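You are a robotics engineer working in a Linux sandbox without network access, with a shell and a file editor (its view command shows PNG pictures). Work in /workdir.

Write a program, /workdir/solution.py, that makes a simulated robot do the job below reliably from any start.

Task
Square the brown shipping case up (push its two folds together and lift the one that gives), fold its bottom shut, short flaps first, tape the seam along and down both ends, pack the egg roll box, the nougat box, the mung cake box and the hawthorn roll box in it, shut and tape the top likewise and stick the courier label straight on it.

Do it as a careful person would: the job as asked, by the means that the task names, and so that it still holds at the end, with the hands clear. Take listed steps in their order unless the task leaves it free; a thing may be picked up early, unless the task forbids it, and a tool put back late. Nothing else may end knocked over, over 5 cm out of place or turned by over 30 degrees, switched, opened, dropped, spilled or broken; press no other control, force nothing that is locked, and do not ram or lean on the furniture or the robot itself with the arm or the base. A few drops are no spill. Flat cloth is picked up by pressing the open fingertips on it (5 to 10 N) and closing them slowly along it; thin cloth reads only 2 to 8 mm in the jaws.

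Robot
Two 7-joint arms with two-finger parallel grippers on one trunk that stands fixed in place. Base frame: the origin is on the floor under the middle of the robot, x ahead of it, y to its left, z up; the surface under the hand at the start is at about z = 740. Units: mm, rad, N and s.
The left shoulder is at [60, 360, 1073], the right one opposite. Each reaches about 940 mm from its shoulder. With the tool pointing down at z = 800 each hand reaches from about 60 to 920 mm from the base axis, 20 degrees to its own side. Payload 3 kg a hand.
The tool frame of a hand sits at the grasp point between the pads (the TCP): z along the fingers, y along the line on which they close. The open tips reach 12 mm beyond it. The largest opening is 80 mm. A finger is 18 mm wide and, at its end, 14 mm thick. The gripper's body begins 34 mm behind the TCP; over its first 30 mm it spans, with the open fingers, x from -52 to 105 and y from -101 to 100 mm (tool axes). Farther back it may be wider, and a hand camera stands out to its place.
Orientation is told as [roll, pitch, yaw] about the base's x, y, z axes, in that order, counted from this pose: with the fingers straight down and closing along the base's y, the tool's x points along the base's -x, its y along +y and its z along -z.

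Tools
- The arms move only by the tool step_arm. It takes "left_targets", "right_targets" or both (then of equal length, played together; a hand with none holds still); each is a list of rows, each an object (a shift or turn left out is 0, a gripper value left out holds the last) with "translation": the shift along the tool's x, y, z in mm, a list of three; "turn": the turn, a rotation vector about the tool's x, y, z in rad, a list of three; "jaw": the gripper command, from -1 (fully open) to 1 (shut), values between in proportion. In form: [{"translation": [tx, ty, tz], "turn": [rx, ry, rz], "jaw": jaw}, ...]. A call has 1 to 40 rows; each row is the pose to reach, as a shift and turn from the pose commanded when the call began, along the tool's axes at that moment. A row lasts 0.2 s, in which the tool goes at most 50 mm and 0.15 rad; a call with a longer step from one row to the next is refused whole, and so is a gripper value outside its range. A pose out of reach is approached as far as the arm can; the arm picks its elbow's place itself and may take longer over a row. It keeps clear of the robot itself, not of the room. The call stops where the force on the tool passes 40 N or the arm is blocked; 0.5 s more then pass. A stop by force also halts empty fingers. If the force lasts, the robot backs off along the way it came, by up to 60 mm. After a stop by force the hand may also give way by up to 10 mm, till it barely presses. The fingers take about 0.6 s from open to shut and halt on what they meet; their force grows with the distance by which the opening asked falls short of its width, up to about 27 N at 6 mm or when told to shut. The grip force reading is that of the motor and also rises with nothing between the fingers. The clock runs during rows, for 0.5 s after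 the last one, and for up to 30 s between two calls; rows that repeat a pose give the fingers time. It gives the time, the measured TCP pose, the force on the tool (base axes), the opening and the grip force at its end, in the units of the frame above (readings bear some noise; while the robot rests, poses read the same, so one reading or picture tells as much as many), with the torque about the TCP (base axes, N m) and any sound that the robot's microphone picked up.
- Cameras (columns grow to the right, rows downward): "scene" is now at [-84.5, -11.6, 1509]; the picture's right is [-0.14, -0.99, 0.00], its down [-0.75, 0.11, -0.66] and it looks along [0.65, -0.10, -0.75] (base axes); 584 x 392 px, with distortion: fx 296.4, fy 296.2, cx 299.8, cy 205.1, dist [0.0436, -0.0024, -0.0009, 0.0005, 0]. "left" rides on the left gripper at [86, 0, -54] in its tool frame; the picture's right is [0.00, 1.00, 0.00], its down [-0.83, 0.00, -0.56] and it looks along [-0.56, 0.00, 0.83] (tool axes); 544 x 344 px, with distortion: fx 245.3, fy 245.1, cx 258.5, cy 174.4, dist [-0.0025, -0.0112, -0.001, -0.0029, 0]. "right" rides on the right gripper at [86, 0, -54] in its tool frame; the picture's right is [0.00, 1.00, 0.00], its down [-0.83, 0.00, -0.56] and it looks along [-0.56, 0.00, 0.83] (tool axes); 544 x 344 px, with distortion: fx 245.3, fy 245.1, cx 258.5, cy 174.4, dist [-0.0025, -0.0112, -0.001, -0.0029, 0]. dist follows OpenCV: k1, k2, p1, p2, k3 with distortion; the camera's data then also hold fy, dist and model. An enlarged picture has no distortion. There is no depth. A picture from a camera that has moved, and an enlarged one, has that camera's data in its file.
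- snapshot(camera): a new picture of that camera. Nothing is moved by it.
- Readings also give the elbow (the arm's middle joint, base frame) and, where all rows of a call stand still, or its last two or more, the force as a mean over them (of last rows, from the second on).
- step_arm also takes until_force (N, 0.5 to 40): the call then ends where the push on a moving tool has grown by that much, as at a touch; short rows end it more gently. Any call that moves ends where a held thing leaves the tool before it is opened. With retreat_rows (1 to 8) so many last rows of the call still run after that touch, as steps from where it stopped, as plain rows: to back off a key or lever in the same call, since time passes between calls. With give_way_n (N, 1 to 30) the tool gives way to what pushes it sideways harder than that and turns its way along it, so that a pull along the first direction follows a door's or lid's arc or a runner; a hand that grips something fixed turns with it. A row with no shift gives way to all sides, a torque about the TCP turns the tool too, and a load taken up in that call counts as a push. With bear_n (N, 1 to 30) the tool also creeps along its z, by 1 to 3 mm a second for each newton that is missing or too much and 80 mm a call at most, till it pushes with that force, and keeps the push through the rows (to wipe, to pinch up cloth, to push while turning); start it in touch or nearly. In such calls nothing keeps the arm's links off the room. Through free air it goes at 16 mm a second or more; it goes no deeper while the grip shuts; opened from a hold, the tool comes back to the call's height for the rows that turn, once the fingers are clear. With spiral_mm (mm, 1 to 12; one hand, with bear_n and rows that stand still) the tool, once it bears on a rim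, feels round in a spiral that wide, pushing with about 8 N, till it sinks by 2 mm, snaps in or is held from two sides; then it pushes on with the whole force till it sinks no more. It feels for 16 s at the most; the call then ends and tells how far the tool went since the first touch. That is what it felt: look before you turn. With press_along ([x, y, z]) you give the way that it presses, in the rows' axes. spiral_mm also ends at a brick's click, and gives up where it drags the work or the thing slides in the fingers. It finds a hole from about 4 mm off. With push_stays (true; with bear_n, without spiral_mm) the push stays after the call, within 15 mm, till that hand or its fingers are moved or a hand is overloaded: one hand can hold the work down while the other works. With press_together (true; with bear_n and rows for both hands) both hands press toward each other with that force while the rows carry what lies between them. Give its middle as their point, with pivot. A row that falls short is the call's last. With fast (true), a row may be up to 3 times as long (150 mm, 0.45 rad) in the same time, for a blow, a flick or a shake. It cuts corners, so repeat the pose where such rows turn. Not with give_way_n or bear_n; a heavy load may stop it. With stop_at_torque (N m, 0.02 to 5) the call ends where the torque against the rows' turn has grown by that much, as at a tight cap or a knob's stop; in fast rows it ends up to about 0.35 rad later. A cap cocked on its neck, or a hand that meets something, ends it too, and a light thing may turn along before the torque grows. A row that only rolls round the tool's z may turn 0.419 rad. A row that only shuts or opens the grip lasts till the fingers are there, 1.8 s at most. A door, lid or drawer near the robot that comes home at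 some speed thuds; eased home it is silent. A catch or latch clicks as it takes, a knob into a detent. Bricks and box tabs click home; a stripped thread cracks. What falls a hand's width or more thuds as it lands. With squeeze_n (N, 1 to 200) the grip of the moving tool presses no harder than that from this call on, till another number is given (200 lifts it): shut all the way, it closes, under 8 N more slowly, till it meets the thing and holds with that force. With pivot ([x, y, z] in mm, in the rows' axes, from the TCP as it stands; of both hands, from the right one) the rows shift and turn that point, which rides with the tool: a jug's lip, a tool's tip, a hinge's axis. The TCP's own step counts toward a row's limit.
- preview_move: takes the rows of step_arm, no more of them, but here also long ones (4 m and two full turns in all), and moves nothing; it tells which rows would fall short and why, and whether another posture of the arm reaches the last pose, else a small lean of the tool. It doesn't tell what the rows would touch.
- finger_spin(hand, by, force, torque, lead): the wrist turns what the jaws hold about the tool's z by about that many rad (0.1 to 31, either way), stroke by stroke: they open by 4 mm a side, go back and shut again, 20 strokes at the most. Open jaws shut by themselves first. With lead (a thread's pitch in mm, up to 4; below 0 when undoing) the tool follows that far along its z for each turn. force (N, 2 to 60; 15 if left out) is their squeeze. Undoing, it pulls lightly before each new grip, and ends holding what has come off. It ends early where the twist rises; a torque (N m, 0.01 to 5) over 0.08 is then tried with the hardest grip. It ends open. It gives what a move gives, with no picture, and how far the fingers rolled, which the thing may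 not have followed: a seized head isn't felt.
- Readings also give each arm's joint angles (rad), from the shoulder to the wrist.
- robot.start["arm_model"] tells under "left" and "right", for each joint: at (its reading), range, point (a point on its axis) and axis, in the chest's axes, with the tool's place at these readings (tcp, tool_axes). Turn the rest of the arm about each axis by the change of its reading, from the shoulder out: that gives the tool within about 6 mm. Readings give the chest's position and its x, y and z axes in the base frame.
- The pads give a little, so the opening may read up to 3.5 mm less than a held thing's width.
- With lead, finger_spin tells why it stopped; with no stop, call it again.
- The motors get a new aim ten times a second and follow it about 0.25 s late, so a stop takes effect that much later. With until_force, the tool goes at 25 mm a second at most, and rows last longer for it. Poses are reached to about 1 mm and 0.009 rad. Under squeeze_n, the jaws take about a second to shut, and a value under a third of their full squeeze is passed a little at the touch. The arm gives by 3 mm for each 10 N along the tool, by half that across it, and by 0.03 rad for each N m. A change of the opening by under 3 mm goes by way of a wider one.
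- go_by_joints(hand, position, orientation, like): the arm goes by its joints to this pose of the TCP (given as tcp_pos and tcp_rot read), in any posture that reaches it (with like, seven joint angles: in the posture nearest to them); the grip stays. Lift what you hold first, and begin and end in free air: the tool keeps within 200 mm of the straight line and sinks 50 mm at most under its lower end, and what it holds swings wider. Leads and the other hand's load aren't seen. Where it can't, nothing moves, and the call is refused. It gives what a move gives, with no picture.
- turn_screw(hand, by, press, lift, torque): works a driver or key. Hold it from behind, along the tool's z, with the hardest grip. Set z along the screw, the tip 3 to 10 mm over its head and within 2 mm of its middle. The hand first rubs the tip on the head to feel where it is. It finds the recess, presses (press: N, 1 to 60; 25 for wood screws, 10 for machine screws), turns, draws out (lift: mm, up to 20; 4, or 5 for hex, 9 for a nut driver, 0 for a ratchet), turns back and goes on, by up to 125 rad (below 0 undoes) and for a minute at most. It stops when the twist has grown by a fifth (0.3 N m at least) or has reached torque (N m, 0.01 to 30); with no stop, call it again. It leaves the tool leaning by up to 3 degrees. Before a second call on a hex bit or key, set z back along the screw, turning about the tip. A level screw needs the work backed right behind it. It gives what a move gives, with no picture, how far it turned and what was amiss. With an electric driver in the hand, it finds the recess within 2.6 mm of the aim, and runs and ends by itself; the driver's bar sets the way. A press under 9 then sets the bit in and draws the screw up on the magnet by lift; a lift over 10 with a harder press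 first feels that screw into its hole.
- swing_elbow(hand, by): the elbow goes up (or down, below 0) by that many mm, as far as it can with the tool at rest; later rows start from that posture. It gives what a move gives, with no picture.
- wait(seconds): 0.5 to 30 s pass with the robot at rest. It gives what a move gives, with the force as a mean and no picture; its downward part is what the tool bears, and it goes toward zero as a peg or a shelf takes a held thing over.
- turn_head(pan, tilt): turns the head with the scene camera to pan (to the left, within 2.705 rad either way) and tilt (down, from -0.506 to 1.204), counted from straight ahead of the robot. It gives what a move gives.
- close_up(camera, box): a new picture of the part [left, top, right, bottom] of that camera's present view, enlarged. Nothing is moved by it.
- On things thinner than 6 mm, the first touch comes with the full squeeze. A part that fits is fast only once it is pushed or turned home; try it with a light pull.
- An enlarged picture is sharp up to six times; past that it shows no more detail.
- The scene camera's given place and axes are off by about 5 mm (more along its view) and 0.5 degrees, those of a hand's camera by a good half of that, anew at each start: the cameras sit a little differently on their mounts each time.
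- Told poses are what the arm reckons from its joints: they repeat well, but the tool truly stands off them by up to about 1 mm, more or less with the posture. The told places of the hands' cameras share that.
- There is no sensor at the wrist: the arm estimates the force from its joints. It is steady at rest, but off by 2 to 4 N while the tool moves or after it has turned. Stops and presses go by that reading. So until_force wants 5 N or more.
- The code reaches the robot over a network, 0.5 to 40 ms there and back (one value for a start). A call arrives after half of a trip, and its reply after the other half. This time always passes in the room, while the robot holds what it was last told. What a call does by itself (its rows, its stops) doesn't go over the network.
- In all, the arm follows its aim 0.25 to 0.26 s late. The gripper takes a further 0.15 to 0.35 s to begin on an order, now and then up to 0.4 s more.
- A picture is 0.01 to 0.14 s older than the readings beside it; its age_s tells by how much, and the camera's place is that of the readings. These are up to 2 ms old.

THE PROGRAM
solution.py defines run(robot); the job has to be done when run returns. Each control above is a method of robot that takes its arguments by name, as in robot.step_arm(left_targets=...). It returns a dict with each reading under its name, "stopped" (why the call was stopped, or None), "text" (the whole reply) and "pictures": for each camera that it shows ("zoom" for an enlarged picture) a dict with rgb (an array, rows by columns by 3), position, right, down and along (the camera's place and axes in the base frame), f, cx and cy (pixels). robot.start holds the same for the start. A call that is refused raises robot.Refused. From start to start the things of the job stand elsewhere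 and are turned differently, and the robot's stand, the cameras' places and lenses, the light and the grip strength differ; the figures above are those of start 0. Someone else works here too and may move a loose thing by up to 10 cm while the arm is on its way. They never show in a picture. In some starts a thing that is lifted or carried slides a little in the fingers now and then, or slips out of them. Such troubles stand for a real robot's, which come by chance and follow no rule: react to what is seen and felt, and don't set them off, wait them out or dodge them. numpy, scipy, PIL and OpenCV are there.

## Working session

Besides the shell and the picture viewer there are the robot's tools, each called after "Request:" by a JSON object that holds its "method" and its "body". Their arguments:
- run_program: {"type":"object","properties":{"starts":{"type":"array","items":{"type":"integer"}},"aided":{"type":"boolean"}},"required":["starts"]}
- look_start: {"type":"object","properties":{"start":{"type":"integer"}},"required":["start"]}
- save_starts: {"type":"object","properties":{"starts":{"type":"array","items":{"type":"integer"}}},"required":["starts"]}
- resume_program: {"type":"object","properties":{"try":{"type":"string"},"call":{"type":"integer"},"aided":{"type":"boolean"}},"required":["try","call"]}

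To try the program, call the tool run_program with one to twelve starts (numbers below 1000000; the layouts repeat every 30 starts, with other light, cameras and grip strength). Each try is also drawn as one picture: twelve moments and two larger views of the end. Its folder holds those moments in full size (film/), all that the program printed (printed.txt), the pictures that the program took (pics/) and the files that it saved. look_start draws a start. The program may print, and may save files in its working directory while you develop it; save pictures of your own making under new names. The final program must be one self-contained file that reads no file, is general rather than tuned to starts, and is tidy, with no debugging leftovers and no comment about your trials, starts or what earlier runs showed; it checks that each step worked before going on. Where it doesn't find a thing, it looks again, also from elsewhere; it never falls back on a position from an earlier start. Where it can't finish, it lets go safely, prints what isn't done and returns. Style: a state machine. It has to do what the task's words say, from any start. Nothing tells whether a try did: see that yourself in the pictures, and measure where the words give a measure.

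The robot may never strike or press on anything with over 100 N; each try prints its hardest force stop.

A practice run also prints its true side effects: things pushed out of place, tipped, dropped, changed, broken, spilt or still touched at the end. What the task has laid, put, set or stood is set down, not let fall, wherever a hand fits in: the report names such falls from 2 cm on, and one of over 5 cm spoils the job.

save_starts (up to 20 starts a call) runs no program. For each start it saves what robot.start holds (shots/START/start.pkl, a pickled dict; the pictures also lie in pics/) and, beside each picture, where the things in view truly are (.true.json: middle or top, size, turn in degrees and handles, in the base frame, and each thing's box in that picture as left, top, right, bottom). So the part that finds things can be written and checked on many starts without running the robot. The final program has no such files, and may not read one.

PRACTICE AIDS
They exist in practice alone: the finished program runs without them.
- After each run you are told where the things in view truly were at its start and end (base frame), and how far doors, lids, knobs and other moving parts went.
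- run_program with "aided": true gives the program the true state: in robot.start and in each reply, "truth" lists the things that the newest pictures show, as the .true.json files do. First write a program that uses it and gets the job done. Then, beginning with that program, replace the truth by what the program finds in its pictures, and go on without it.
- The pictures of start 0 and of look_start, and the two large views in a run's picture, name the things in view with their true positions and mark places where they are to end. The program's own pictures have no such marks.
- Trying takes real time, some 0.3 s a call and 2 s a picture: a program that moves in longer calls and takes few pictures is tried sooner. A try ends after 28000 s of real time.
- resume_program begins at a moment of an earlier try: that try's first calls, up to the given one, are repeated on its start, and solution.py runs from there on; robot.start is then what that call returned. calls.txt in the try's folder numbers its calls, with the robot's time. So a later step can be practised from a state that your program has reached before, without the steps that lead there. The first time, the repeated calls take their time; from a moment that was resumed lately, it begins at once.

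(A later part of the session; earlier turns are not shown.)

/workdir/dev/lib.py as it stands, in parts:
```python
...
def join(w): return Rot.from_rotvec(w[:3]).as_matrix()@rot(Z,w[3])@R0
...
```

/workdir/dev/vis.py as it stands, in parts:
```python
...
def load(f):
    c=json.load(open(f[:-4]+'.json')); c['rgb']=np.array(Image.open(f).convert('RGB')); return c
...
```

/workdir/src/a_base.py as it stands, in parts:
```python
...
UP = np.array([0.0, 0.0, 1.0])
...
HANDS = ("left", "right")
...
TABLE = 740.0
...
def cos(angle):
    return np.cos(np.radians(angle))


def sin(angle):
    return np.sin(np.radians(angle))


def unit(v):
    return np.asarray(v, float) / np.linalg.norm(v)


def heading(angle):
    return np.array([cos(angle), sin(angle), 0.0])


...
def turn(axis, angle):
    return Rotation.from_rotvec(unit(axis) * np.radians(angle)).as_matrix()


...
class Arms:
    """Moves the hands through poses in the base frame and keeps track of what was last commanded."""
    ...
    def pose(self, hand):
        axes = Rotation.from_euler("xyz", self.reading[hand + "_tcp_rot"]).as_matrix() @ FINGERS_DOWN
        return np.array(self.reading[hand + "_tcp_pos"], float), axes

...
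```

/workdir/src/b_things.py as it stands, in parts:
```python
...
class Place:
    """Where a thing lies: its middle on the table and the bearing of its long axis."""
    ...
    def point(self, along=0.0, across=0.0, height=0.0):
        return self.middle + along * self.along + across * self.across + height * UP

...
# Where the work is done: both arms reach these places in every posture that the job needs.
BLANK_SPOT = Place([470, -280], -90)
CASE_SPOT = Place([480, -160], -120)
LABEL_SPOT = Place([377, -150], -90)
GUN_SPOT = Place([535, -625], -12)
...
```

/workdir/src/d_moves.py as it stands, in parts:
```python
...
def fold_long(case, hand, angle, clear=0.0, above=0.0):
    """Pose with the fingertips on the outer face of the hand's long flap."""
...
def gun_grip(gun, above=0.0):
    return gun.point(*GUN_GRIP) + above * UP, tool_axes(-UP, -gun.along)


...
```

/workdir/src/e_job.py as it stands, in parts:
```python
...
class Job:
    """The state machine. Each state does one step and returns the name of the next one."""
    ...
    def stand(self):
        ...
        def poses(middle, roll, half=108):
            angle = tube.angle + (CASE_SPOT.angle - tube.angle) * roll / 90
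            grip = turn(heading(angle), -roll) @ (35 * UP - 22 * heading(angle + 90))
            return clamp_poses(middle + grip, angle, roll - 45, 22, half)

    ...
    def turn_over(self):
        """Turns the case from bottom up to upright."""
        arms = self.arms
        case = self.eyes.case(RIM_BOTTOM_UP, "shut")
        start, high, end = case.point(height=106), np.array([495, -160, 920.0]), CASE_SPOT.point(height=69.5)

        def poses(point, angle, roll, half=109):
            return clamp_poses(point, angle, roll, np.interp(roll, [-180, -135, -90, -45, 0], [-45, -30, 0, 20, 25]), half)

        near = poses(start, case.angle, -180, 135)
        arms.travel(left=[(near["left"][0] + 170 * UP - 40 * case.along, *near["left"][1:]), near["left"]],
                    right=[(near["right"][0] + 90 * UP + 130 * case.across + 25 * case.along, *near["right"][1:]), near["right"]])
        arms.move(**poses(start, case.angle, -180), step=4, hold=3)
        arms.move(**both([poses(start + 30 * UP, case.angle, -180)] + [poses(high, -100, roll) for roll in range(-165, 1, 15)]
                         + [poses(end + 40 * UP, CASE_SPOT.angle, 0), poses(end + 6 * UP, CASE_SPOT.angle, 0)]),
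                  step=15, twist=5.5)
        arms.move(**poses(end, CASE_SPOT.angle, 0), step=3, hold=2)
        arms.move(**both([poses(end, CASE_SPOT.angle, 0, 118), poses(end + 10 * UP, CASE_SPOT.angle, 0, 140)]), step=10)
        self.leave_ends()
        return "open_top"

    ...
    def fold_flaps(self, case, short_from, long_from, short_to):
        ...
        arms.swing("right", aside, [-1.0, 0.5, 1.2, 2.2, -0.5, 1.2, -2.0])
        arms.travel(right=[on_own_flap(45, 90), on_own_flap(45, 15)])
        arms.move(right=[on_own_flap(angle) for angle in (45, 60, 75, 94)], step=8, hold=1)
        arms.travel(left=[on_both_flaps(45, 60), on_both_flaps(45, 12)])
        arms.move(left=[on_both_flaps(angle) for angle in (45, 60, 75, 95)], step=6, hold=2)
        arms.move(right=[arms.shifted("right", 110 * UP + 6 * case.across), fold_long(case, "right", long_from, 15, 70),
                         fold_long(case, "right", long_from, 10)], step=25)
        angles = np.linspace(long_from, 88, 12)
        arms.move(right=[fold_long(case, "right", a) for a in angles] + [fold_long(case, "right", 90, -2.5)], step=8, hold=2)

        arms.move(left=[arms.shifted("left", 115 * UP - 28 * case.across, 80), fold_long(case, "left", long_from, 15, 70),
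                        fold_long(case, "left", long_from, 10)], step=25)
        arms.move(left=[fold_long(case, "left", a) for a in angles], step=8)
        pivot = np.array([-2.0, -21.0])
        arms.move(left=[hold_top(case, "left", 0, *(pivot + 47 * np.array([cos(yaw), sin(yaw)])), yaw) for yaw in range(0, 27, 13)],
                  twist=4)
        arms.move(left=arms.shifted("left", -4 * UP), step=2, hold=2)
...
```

View /tmp/a.png

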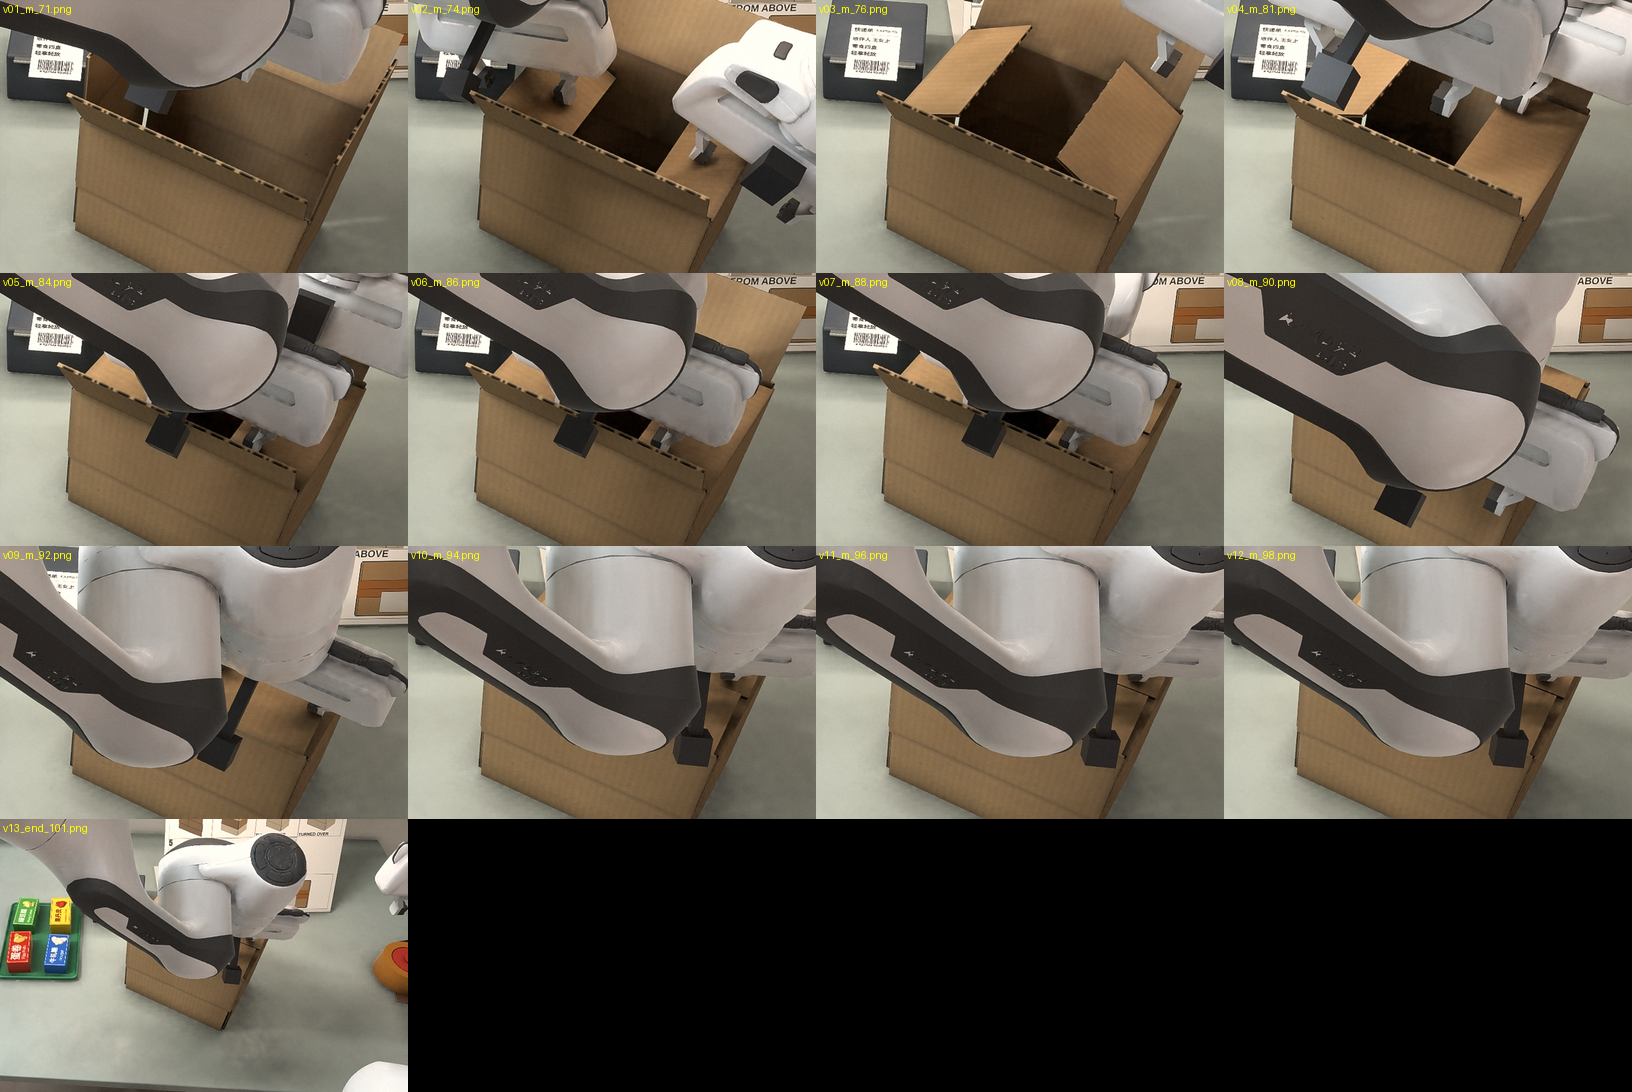

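```bash
cd /workdir
python3 - <<'E'
p='/workdir/src/b_things.py'; s=open(p).read()
s=s.replace("Place([470, -280], -90)","Place([452, -285], -90)").replace("Place([480, -160], -120)","Place([468, -160], -120)"); open(p,'w').write(s)
p='/workdir/src/e_job.py'; s=open(p).read()
s=s.replace('fold_long(case, "right", 90, -2.5)','fold_long(case, "right", 90, -4)')
s=s.replace("case.point(height=106), np.array([495, -160, 920.0]), CASE_SPOT.point(height=69.5)","case.point(height=97), np.array([480, -160, 920.0]), CASE_SPOT.point(height=78.5)")
s=s.replace("(35 * UP - 22 * heading(angle + 90))","(35 * UP - 28 * heading(angle + 90))")
open(p,'w').write(s)
E
cat > dev/clear.py <<'E'
import glob,json,traceback,collections
exec(''.join(open(f).read() for f in sorted(glob.glob('src/*.py'))))
def boxpts(lo,hi,n=4): return np.array(np.meshgrid(*[np.linspace(a,b,max(2,int((b-a)/18)+2)) for a,b in zip(lo,hi)])).reshape(3,-1).T
th=np.linspace(0,6.28,16)
HAND=np.vstack([boxpts((-22,-101,-98),(22,101,-34)),boxpts((-52,-18,-78),(-29,18,-42)),boxpts((76,-11,-80),(112,11,-47)),boxpts((-9,-54,-34),(9,54,12))]+[np.c_[50*np.cos(th),50*np.sin(th),z+0*th] for z in(-108,-150,-200,-250)]+[[[60,60,-110],[60,60,-140]]])
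# gun in tool axes: x=-(u+75), y=v+25.5 (sign checked by gun_grip)
g=np.vstack([np.c_[55*np.cos(th),55*np.sin(th),h+0*th] for h in(0,58)]+[boxpts((93,-73,0),(118,-30,58)),boxpts((-189,-36,14),(-60,-14,44))])
G0=Place([0,0],0); p0,R0=gun_grip(G0); GUN=(g+[0,0,TABLE]-p0)@R0
L=[]
for s in range(20):
    T={}
    for f in glob.glob(f'shots/{s}/pics/*.true.json'):
        for t in json.load(open(f))['things']: T[t['name']]=t
    o=[]; t=T['courier label']; lab=Place(t['centre'],t['yaw']+90)
    o+=[('feeder',lab.point(38,0,37.5),lab.angle,(59,60,37.5)),('label',lab.point(0,0,75),lab.angle,(45,30,.5))]
    o+=[('box',np.array(t['centre']),t['yaw'],(46,24,19)) for n,t in T.items() if n.endswith('box')]
    if 'green order tray' in T: t=T['green order tray']; o.append(('tray',np.array(t['centre']),t['yaw'],(90,120,7)))
    L.append(o)
L.append([('leaflet',np.array([815,-410,873]),0,(45,290,133))])
def dist(P,o):
    d=np.abs((P-o[1])@turn(UP,o[2]))-o[3]; return (np.linalg.norm(np.maximum(d,0),axis=1)+np.minimum(d.max(1),0)).min()
res=collections.defaultdict(lambda:(1e9,))
def note(state,what,P):
    for s,o in enumerate(L):
        for x in o:
            if x[0]=='box' and state in('pack','shut_top','tape_top','draw_near','label','return_gun'): continue
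            if np.linalg.norm(P.mean(0)-x[1])>600: continue
            d=dist(P,x); k=(state,what,x[0])
            if d<res[k][0]: res[k]=(d,s,P.mean(0).round())
class R:
    start={**{h+'_tcp_pos':Arms.REST[h][0] for h in HANDS},**{h+'_tcp_rot':[0,0,0] for h in HANDS},**{h+'_joint angles':[0]*7 for h in HANDS}}
class Fake(Arms):
    gun=False; n=0
    def swing(s,h,pose,q): s.aim[h]=np.array(pose[0],float),pose[1]
    def _play(s,rows,feel):
        for h,r in rows.items():
            for p,A,_ in r:
                note(STATE,h,p+HAND@A.T)
                if h=='right' and s.gun: note(STATE,'gun',p+GUN@A.T)
            s.aim[h]=r[-1][:2]
        if STATE in('stand','turn_over') and len(rows)==2:
            for (pl,Al,_),(pr,Ar,_) in zip(rows['left'],rows['right']):
                if np.linalg.norm(pl-pr)>262 or np.linalg.norm(pl-pr)<200: continue
                a=unit(pr-pl); c=unit(Al[:,0]-a*(Al[:,0]@a)); m=(pl+pr)/2+(Al@[8,0,12]+Ar@[8,0,12])/2-8*c
                if STATE=='turn_over': u=c; B=boxpts((-114,-79,-78),(114,79,98))
                else: u=turn(a,45)@c; B=boxpts((-114,-79-35,-125-28),(114,79-35,125-28))
                note(STATE,'case',m+B@np.c_[a,np.cross(u,a),u].T)
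        s.sounds+=['rip','snap']; s.n+=1; return bool(feel)
    def grip(s,h,gap): s.gun=h=='right' and gap==0 and STATE!='label'; return 22 if h=='right' else 48
    def force(s,h): return np.array([0,0,s.n*3.])
    def torque(s,h): return -CASE_SPOT.across*s.n*.1
class Ey:
    def gun(s,n): return GUN_SPOT
    def blank(s): return BLANK_SPOT
    def tube(s): return Place(BLANK_SPOT.point(-15),-90,opening=78)
    def case(s,rim,kind): p=LABEL_SPOT if kind=='far' else CASE_SPOT; return Place(p.middle,p.angle,rim=rim)
    def box(s,n,near): return Place([560,200],0,top=44)
    def label(s): return Place([900,100],0)
job=Job(Fake(R),Ey()); STATE='begin'
while STATE:
    try: STATE=getattr(job,STATE)()
    except Exception: print(STATE); traceback.print_exc(); break
for k,v in res.items():
    if v[0]<22: print(k,'%.0f'%v[0],v[1:])
E
python3 dev/clear.py
```

```text
('stand', 'left', 'feeder') 6 (19, array([620., -14., 918.]))
('stand', 'left', 'label') 5 (14, array([612., -29., 918.]))
('stand', 'case', 'feeder') 4 (4, array([ 468., -160.,  910.]))
('stand', 'case', 'label') 3 (4, array([ 468., -160.,  910.]))
('tape_bottom', 'right', 'leaflet') -4 (20, array([ 612.,  -48., 1053.]))
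('turn_over', 'left', 'box') 13 (14, array([564.,   8., 857.]))
('turn_over', 'left', 'feeder') 6 (19, array([564.,   8., 857.]))
('turn_over', 'left', 'label') 3 (14, array([560.,  -0., 857.]))
('turn_over', 'case', 'label') 15 (4, array([ 468., -160.,  868.]))
('pack', 'left', 'tray') 15 (16, array([575., 200., 850.]))
('shut_top', 'right', 'leaflet') 13 (20, array([ 666., -217., 1034.]))
('tape_top', 'right', 'leaflet') -5 (20, array([ 604.,  -62., 1042.]))
('draw_near', 'left', 'feeder') 3 (19, array([573.,  22., 856.]))
('draw_near', 'left', 'label') 3 (14, array([562.,   3., 856.]))
('label', 'right', 'feeder') 8 (8, array([841.,  97., 884.]))
('label', 'right', 'leaflet') 5 (20, array([ 677.,  -74., 1013.]))
```

```bash
cd /workdir && ls && ls src dev && wc -l src/*.py && cat src/a_base.py src/b_things.py
```

```text
dev
pics
runs
shots
solution.py
src
start0
dev:
b.sh
clear.py
close_v1.py
e1.py
e10.py
e11.py
e12.py
e13.py
e14.py
e15.py
e16.py
e17.py
e18.py
e19.py
e2.py
e2b.py
e3.py
e4.py
e5.py
e6.py
e7.py
e8.py
e9.py
harness.py
k1.py
k2.py
k3.py
k4.py
k5.py
kin.py
l.sh
lay.py
lib.py
lib0.py
mk.sh
mont.py
roll_v1.py
roll_v2.py
s.sh
show.sh
square_v1.py
tape_v1.py
vis.py
x1.py
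x2.py
x3.py
x4.py
x5.py
x6.py
x6b.py
x7.py
x8.py
x9.py

src:
a_base.py
b_things.py
d_moves.py
e_job.py
  228 src/a_base.py
   47 src/b_things.py
  101 src/d_moves.py
  434 src/e_job.py
  810 total
"""Squares a flat shipping case, shuts and tapes its bottom, packs four boxes, shuts and tapes its top and labels it.

Lengths are in mm, angles in degrees, forces in N; places are in the robot's base frame.
A pose is (TCP position, tool axes) or (TCP position, tool axes, jaw opening); None keeps a part as it is.
"""
import warnings

import cv2
import numpy as np
from scipy.optimize import least_squares
from scipy.spatial.transform import Rotation

UP = np.array([0.0, 0.0, 1.0])
FINGERS_DOWN = np.diag([-1.0, 1.0, -1.0])
HANDS = ("left", "right")
SIDE = {"left": -1, "right": 1}
TABLE = 740.0


class Setback(Exception):
    """A step did not go as it should."""


# ---------------------------------------------------------------- geometry

def cos(angle):
    return np.cos(np.radians(angle))


def sin(angle):
    return np.sin(np.radians(angle))


def unit(v):
    return np.asarray(v, float) / np.linalg.norm(v)


def heading(angle):
    return np.array([cos(angle), sin(angle), 0.0])


def bearing(v):
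    return np.degrees(np.arctan2(v[1], v[0]))


def wrap(angle, period=360.0):
    return (angle + period / 2) % period - period / 2


def turn(axis, angle):
    return Rotation.from_rotvec(unit(axis) * np.radians(angle)).as_matrix()


def at_height(p, z):
    return np.array([p[0], p[1], z], float)


def tool_axes(fingers, camera):
    """Tool axes with the fingers along one direction and the camera on the side of the other."""
    z = unit(fingers)
    x = unit(camera - z * (camera @ z))
    return np.c_[x, np.cross(z, x), z]


def leaning(towards, angle):
    """Direction of fingers that point down while the wrist leans towards a level direction."""
    return -UP * cos(angle) - towards * sin(angle)


def looking(eye, target, top):
    """Pose that puts the hand's camera at eye, looking at target, with top at the picture's top."""
    along = unit(np.asarray(target, float) - eye)
    right = unit(np.cross(along, top))
    mount = np.c_[[0, 1, 0], [-0.827, 0, -0.562], [-0.562, 0, 0.827]]
    axes = Rotation.from_matrix(np.c_[right, np.cross(along, right), along] @ mount.T).as_matrix()
    return eye - axes @ [86, 0, -54], axes


def lean_and_yaw(axes, lowest_yaw):
    """Splits tool axes into a lean (rotation vector) and a yaw within one turn above lowest_yaw."""
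    normal = np.cross(-UP, axes[:, 2])
    size = np.linalg.norm(normal)
    lean = normal / max(size, 1e-9) * np.arctan2(size, -axes[2, 2])
    camera = Rotation.from_rotvec(-lean).apply(axes[:, 0])
    return np.r_[lean, np.radians((bearing(-camera) - lowest_yaw) % 360 + lowest_yaw)]


def from_lean_and_yaw(w):
    return (Rotation.from_rotvec(w[:3]) * Rotation.from_rotvec(UP * w[3])).as_matrix() @ FINGERS_DOWN


# ---------------------------------------------------------------- arms

class Arms:
    """Moves the hands through poses in the base frame and keeps track of what was last commanded."""

    REST = {"left": ([420.0, 340.0, 1040.0], [0.0, -0.5, 0.0, 2.7, 0.0, 1.0, 0.0]),
            "right": ([430.0, -480.0, 1040.0], [-0.3, -0.4, 0.0, 2.6, 0.0, 1.0, -0.3])}
    LOWEST_YAW = {"left": -240, "right": -110}

    def __init__(self, robot):
        self.robot = robot
        self.reading = robot.start
        self.aim = {hand: self.pose(hand) for hand in HANDS}
        self.sounds = []

    def pose(self, hand):
        axes = Rotation.from_euler("xyz", self.reading[hand + "_tcp_rot"]).as_matrix() @ FINGERS_DOWN
        return np.array(self.reading[hand + "_tcp_pos"], float), axes

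    def force(self, hand):
        return np.array(self.reading.get(hand + "_mean force") or self.reading[hand + "_force"], float)

    def torque(self, hand):
        return np.array(self.reading[hand + "_torque"], float)

    def gap(self, hand):
        return self.reading[hand + "_finger_gap"]

    def call(self, control, **arguments):
        try:
            self.reading = getattr(self.robot, control)(**arguments)
        except self.robot.Refused as refusal:
            raise Setback(f"the robot refused a move ({refusal})") from None
        self.sounds += str(self.reading.get("heard") or "").replace(",", " ").split()
        return self.reading

    def swing(self, hand, pose, posture):
        """Goes to a pose by the joints, ending in the posture nearest to the given one."""
        with warnings.catch_warnings():
            warnings.simplefilter("ignore")
            angles = Rotation.from_matrix(pose[1] @ FINGERS_DOWN).as_euler("xyz")
        reply = self.call("go_by_joints", hand=hand, position=[float(v) for v in pose[0]],
                          orientation=angles.tolist(), like=list(posture))
        if reply["stopped"]:
            self.aim[hand] = self.pose(hand)
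            raise Setback(f"the {hand} arm was stopped ({reply['stopped']})")
        self.aim[hand] = np.array(pose[0], float), pose[1]

    def move(self, step=40.0, twist=7.5, hold=0, feel=None, **paths):
        """Takes the hands together through their poses in straight lines, step mm and twist degrees a row.

        With feel (N), the move ends at a touch; the result tells whether it did."""
        def line(start, end):
            rotation = Rotation.from_matrix(start[1].T @ end[1]).as_rotvec()
            count = max(np.linalg.norm(end[0] - start[0]) / step, np.degrees(np.linalg.norm(rotation)) / twist)
            return count, lambda k: start[1] @ Rotation.from_rotvec(rotation * k).as_matrix()

        rows = self._rows(paths, lambda hand: line)
        return self._play({hand: r + r[-1:] * hold for hand, r in rows.items()}, feel)

    def travel(self, hold=0, **paths):
        """Like move, at full speed, with each hand turning the way round that its wrist allows."""
        def way_of(hand):
            offset = self.aim[hand][0] - [60, -360 * SIDE[hand], 0]
            roll = np.degrees(self.reading[hand + "_joint angles"][6])
            now = [lean_and_yaw(self.aim[hand][1], bearing(offset) - SIDE[hand] * roll - 180)]

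            def line(start, end):
                before = now[0]
                after = before if end[1] is start[1] else lean_and_yaw(end[1], self.LOWEST_YAW[hand])
                now[0] = after
                angle = np.linalg.norm(after[:3] - before[:3]) + abs(after[3] - before[3])
                count = max(np.linalg.norm(end[0] - start[0]) / 42, angle / 0.135)
                return count, lambda k: from_lean_and_yaw(before + (after - before) * k)
            return line

        rows = self._rows(paths, way_of)
        self._play({hand: r + r[-1:] * hold for hand, r in rows.items()}, None)

    def _rows(self, paths, way_of):
        paths = {hand: path if isinstance(path, list) else [path] for hand, path in paths.items()}
        lines = {hand: way_of(hand) for hand in paths}
        now = {hand: self.aim[hand] for hand in paths}
        rows = {hand: [] for hand in paths}
        for i in range(max(map(len, paths.values()))):
            legs = {}
            for hand, path in paths.items():
                p, axes, gap = (*path[i], None)[:3] if i < len(path) else (None, None, None)
                end = now[hand][0] if p is None else np.array(p, float), now[hand][1] if axes is None else axes
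                legs[hand] = (now[hand][0], end[0], gap, *lines[hand](now[hand], end))
                now[hand] = end
            count = max(1, *(int(np.ceil(leg[3] - 1e-6)) for leg in legs.values()))
            for hand, (start, end, gap, _, axes_at) in legs.items():
                rows[hand] += [(start + (end - start) * k / count, axes_at(k / count), gap)
                               for k in range(1, count + 1)]
        return rows

    def _play(self, rows, feel):
        while any(rows.values()):
            count = min(40, *map(len, rows.values()))
            for hand in rows:
                for k in range(count):
                    if Rotation.from_matrix(self.aim[hand][1].T @ rows[hand][k][1]).magnitude() > 2.8:
                        count = k
                        break
            arguments = {"until_force": feel} if feel else {}
            for hand in rows:
                origin, own = self.aim[hand]
                arguments[hand + "_targets"] = [
                    {"translation": (own.T @ (p - origin)).tolist(),
                     "turn": Rotation.from_matrix(own.T @ axes).as_rotvec().tolist(),
                     **({} if gap is None else {"jaw": float(1 - gap / 40)})}
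                    for p, axes, gap in rows[hand][:count]]
            reply = self.call("step_arm", **arguments)
            short = "out of reach" in reply["text"]
            for hand in rows:
                self.aim[hand] = self.pose(hand) if reply["stopped"] or short else rows[hand][count - 1][:2]
                rows[hand] = rows[hand][count:]
            if reply["stopped"] and feel:
                return True
            if reply["stopped"] or short:
                raise Setback(f"a move was cut short ({reply['stopped'] or 'out of reach'})")
        return False

    def shifted(self, hand, by, gap=None):
        return self.aim[hand][0] + by, None, gap

    def grip(self, hand, gap):
        self.move(hold=6, **{hand: (None, None, gap)})
        return self.gap(hand)

    def rest(self, *hands):
        """Takes hands that are in free air up and back to their own sides."""
        self.travel(**{hand: [(at_height(self.aim[hand][0], max(self.aim[hand][0][2], 1000)), None),
                              (self.REST[hand][0], FINGERS_DOWN, 80)] for hand in hands})
        for hand in hands:
            self.swing(hand, (self.REST[hand][0], FINGERS_DOWN), self.REST[hand][1])


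# ---------------------------------------------------------------- the things of the job

class Place:
    """Where a thing lies: its middle on the table and the bearing of its long axis."""

    def __init__(self, middle, angle, **more):
        self.middle = at_height(middle, TABLE)
        self.angle = float(angle)
        self.along = heading(angle)
        self.across = np.cross(UP, self.along)
        self.__dict__.update(more)

    def point(self, along=0.0, across=0.0, height=0.0):
        return self.middle + along * self.along + across * self.across + height * UP

    def is_at(self, other, distance, angle):
        return np.linalg.norm(self.middle - other.middle) < distance and abs(wrap(self.angle - other.angle)) < angle


# The case: half lengths to the hinges of its flaps, and the heights of the long flaps' hinges.
CARD = 3.5
FLAP = 75.0
HALF_LONG, HALF_SHORT = 112.0, 77.0
RIM_BOTTOM_UP, RIM_UPRIGHT = 177.0, 103.7
SHORT_FLAP_DROP = 4.0

# Where the work is done: both arms reach these places in every posture that the job needs.
BLANK_SPOT = Place([452, -285], -90)
CASE_SPOT = Place([468, -160], -120)
LABEL_SPOT = Place([377, -150], -90)
GUN_SPOT = Place([535, -625], -12)

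# The tape gun, from the middle of its roll, and its roller, from the place where it is held.
GUN_GRIP = (-75.0, -25.5, 29.0)
ROLLER_REACH, ROLLER_LEAD, ROLLER_RADIUS = 179.0, 32.5, 12.0

# How far the tape runs down each end.
TAPE_LEG = 48.0

# The label bends at a third and two thirds of its length; it lies this high on its feeder.
LABEL_LENGTH, LABEL_WIDTH, FEEDER_TOP = 90.0, 60.0, 75.0

# Boxes in the order of packing: height, place along the case, lean of the hand, height of what lies beneath.
BOXES = {"egg roll box": (38, -47, 22, 0), "hawthorn roll box": (36, 35, -16, 0),
         "nougat box": (30, -50, 18, 38), "mung cake box": (34, 35, -12, 36)}
```

```bash
cd /workdir && cat src/d_moves.py
```

```text
# ---------------------------------------------------------------- hand poses on the case

def clamp_poses(point, angle, roll, tilt, half):
    """Both hands' poses with the fingertips on the case's ends, half mm to either side of point.

    The cameras are rolled from straight up towards the far side, the wrists tilted towards the cameras."""
    along = heading(angle)
    camera = UP * cos(roll) + np.cross(UP, along) * sin(roll)
    corner = 8 * np.sign(tilt)
    poses = {}
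    for hand in HANDS:
        inward = -SIDE[hand] * along
        axes = tool_axes(inward * cos(tilt) - camera * sin(tilt), camera)
        poses[hand] = point - inward * half + corner * camera - axes @ [corner, 0, 12], axes, 30
    return poses


def both(steps):
    """Turns a list of pairs of poses into a path for each hand."""
    return {hand: [step[hand] for step in steps] for hand in HANDS}


def against_flap(hinge, out, angle, radius, axes, outline, clear=0.0, face=1):
    """TCP at which a finger just touches a flap, the first point of its outline being radius mm from the hinge.

    The flap's angle counts inward from upright; face is 1 for its outer face and -1 for its inner one."""
    along = UP * cos(angle) - out * sin(angle)
    normal = face * (out * cos(angle) + UP * sin(angle))
    points = np.vstack([np.linspace(p, q, 20) for p, q in zip(outline, outline[1:])]) @ axes.T
    offsets = points - points[0]
    depth = (offsets @ normal)[offsets @ along + radius <= FLAP].min()
    return hinge + along * radius + normal * (CARD / 2 + clear - depth) - points[0]


def spread_long(case, hand, angle, clear=0.0, above=0.0):
    """Pose with the fingertips on the inner face of the hand's long flap."""
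    out = SIDE[hand] * case.across
    axes = tool_axes(leaning(out, 12), out)
    hinge = case.point(height=case.rim) + out * HALF_SHORT
    return against_flap(hinge, out, angle, 52, axes, [[8, 0, 12], [-8, 0, 12]], clear, -1) + above * UP, axes, 40


def fold_long(case, hand, angle, clear=0.0, above=0.0):
    """Pose with the fingertips on the outer face of the hand's long flap."""
    shift, gap, tilt, radius = (45, 80, 25, 70) if hand == "left" else (-50, 40, 30, 58)
    out = SIDE[hand] * case.across
    axes = tool_axes(leaning(out, np.interp(angle, [-35, -8, 22], [0, 0.6 * tilt, tilt])), out)
    hinge = case.point(shift, height=case.rim) + out * HALF_SHORT
    outline = [[-8, 0, 12], [8, 0, 12], [-8, 0, 12], [-9, 0, 10], [-9, 0, -34]]
    p = against_flap(hinge, out, angle, np.interp(angle, [30, 80], [63, radius]), axes, outline, clear)
    return p + above * UP, axes, gap


def at_short(case, hand, angle, face, clear=0.0, above=0.0):
    """Pose with the inner finger on the hand's short flap."""
    out = SIDE[hand] * case.along
    axes = tool_axes(leaning(out, np.interp(angle, [0, 60], [0, 16])), SIDE[hand] * case.across)
    gap = 50 if face < 0 else np.interp(angle, [0, 60], [20, 80])
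    pad, back = gap / 2, gap / 2 + 13
    outline = np.array([[0, pad, 12], [0, back, 12]] if face < 0 else
                       [[0, back, 12], [0, pad, 12], [0, back, 12], [0, back + 1, 0], [0, back + 12, -34]])
    outline[:, 1] *= np.sign(axes[:, 1] @ -out)
    hinge = case.point(height=case.rim - SHORT_FLAP_DROP) + out * HALF_LONG
    p = against_flap(hinge, out, angle, np.interp(angle, [-20, 0], [56, 50]), axes, outline, clear, face)
    return p + above * UP, axes, gap


def hold_top(case, hand, height, along, across, yaw=0.0, tilt=25.0, gap=80):
    """Pose of a hand that leans to its own side, the middle between its fingertips at a place over the shut flaps."""
    out = turn(UP, yaw) @ case.across * SIDE[hand]
    axes = tool_axes(leaning(out, tilt), out)
    return case.point(along, across, case.rim + CARD / 2 + height) - axes @ [8, 0, 12], axes, gap


def gun_pose(case, along, height, lean, reach=ROLLER_REACH):
    """Pose of the right hand with the gun's roller over the seam and its handle leaning ahead."""
    handle = UP * cos(lean) + case.along * sin(lean)
    behind = UP * sin(lean) - case.along * cos(lean)
    roller = case.point(along, 0, case.rim + CARD / 2 + height)
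    return roller + reach * handle + ROLLER_LEAD * behind, tool_axes(-case.across, handle)


def gun_grip(gun, above=0.0):
    return gun.point(*GUN_GRIP) + above * UP, tool_axes(-UP, -gun.along)


def label_grip(label, bend, gap, depth=14.0, clear=0.0):
    """Pose with the lower pad under the label's free end, which is bent up and lies depth mm within the fingers."""
    axes = tool_axes(leaning(-label.along, 30), -label.across)
    normal = label.along * sin(60) + UP * cos(60)
    end = label.point(-15 - 30 * cos(bend), 0, FEEDER_TOP + 33 * sin(bend))
    return end + axes[:, 2] * (depth - 12) + normal * (gap / 2 - clear), axes, gap


def label_over(case, slope, above=0.0, back=0.0):
    """Pose in which the held label rises at a slope from the place of its free end on the far flap."""
    axes = tool_axes(leaning(case.along, 28), case.across)
    free_end = case.point(back - LABEL_LENGTH / 2, 38, case.rim + CARD / 2 + above)
    return free_end + 59.5 * (case.along * cos(slope) + UP * sin(slope)) - 27 * axes[:, 2], axes
```

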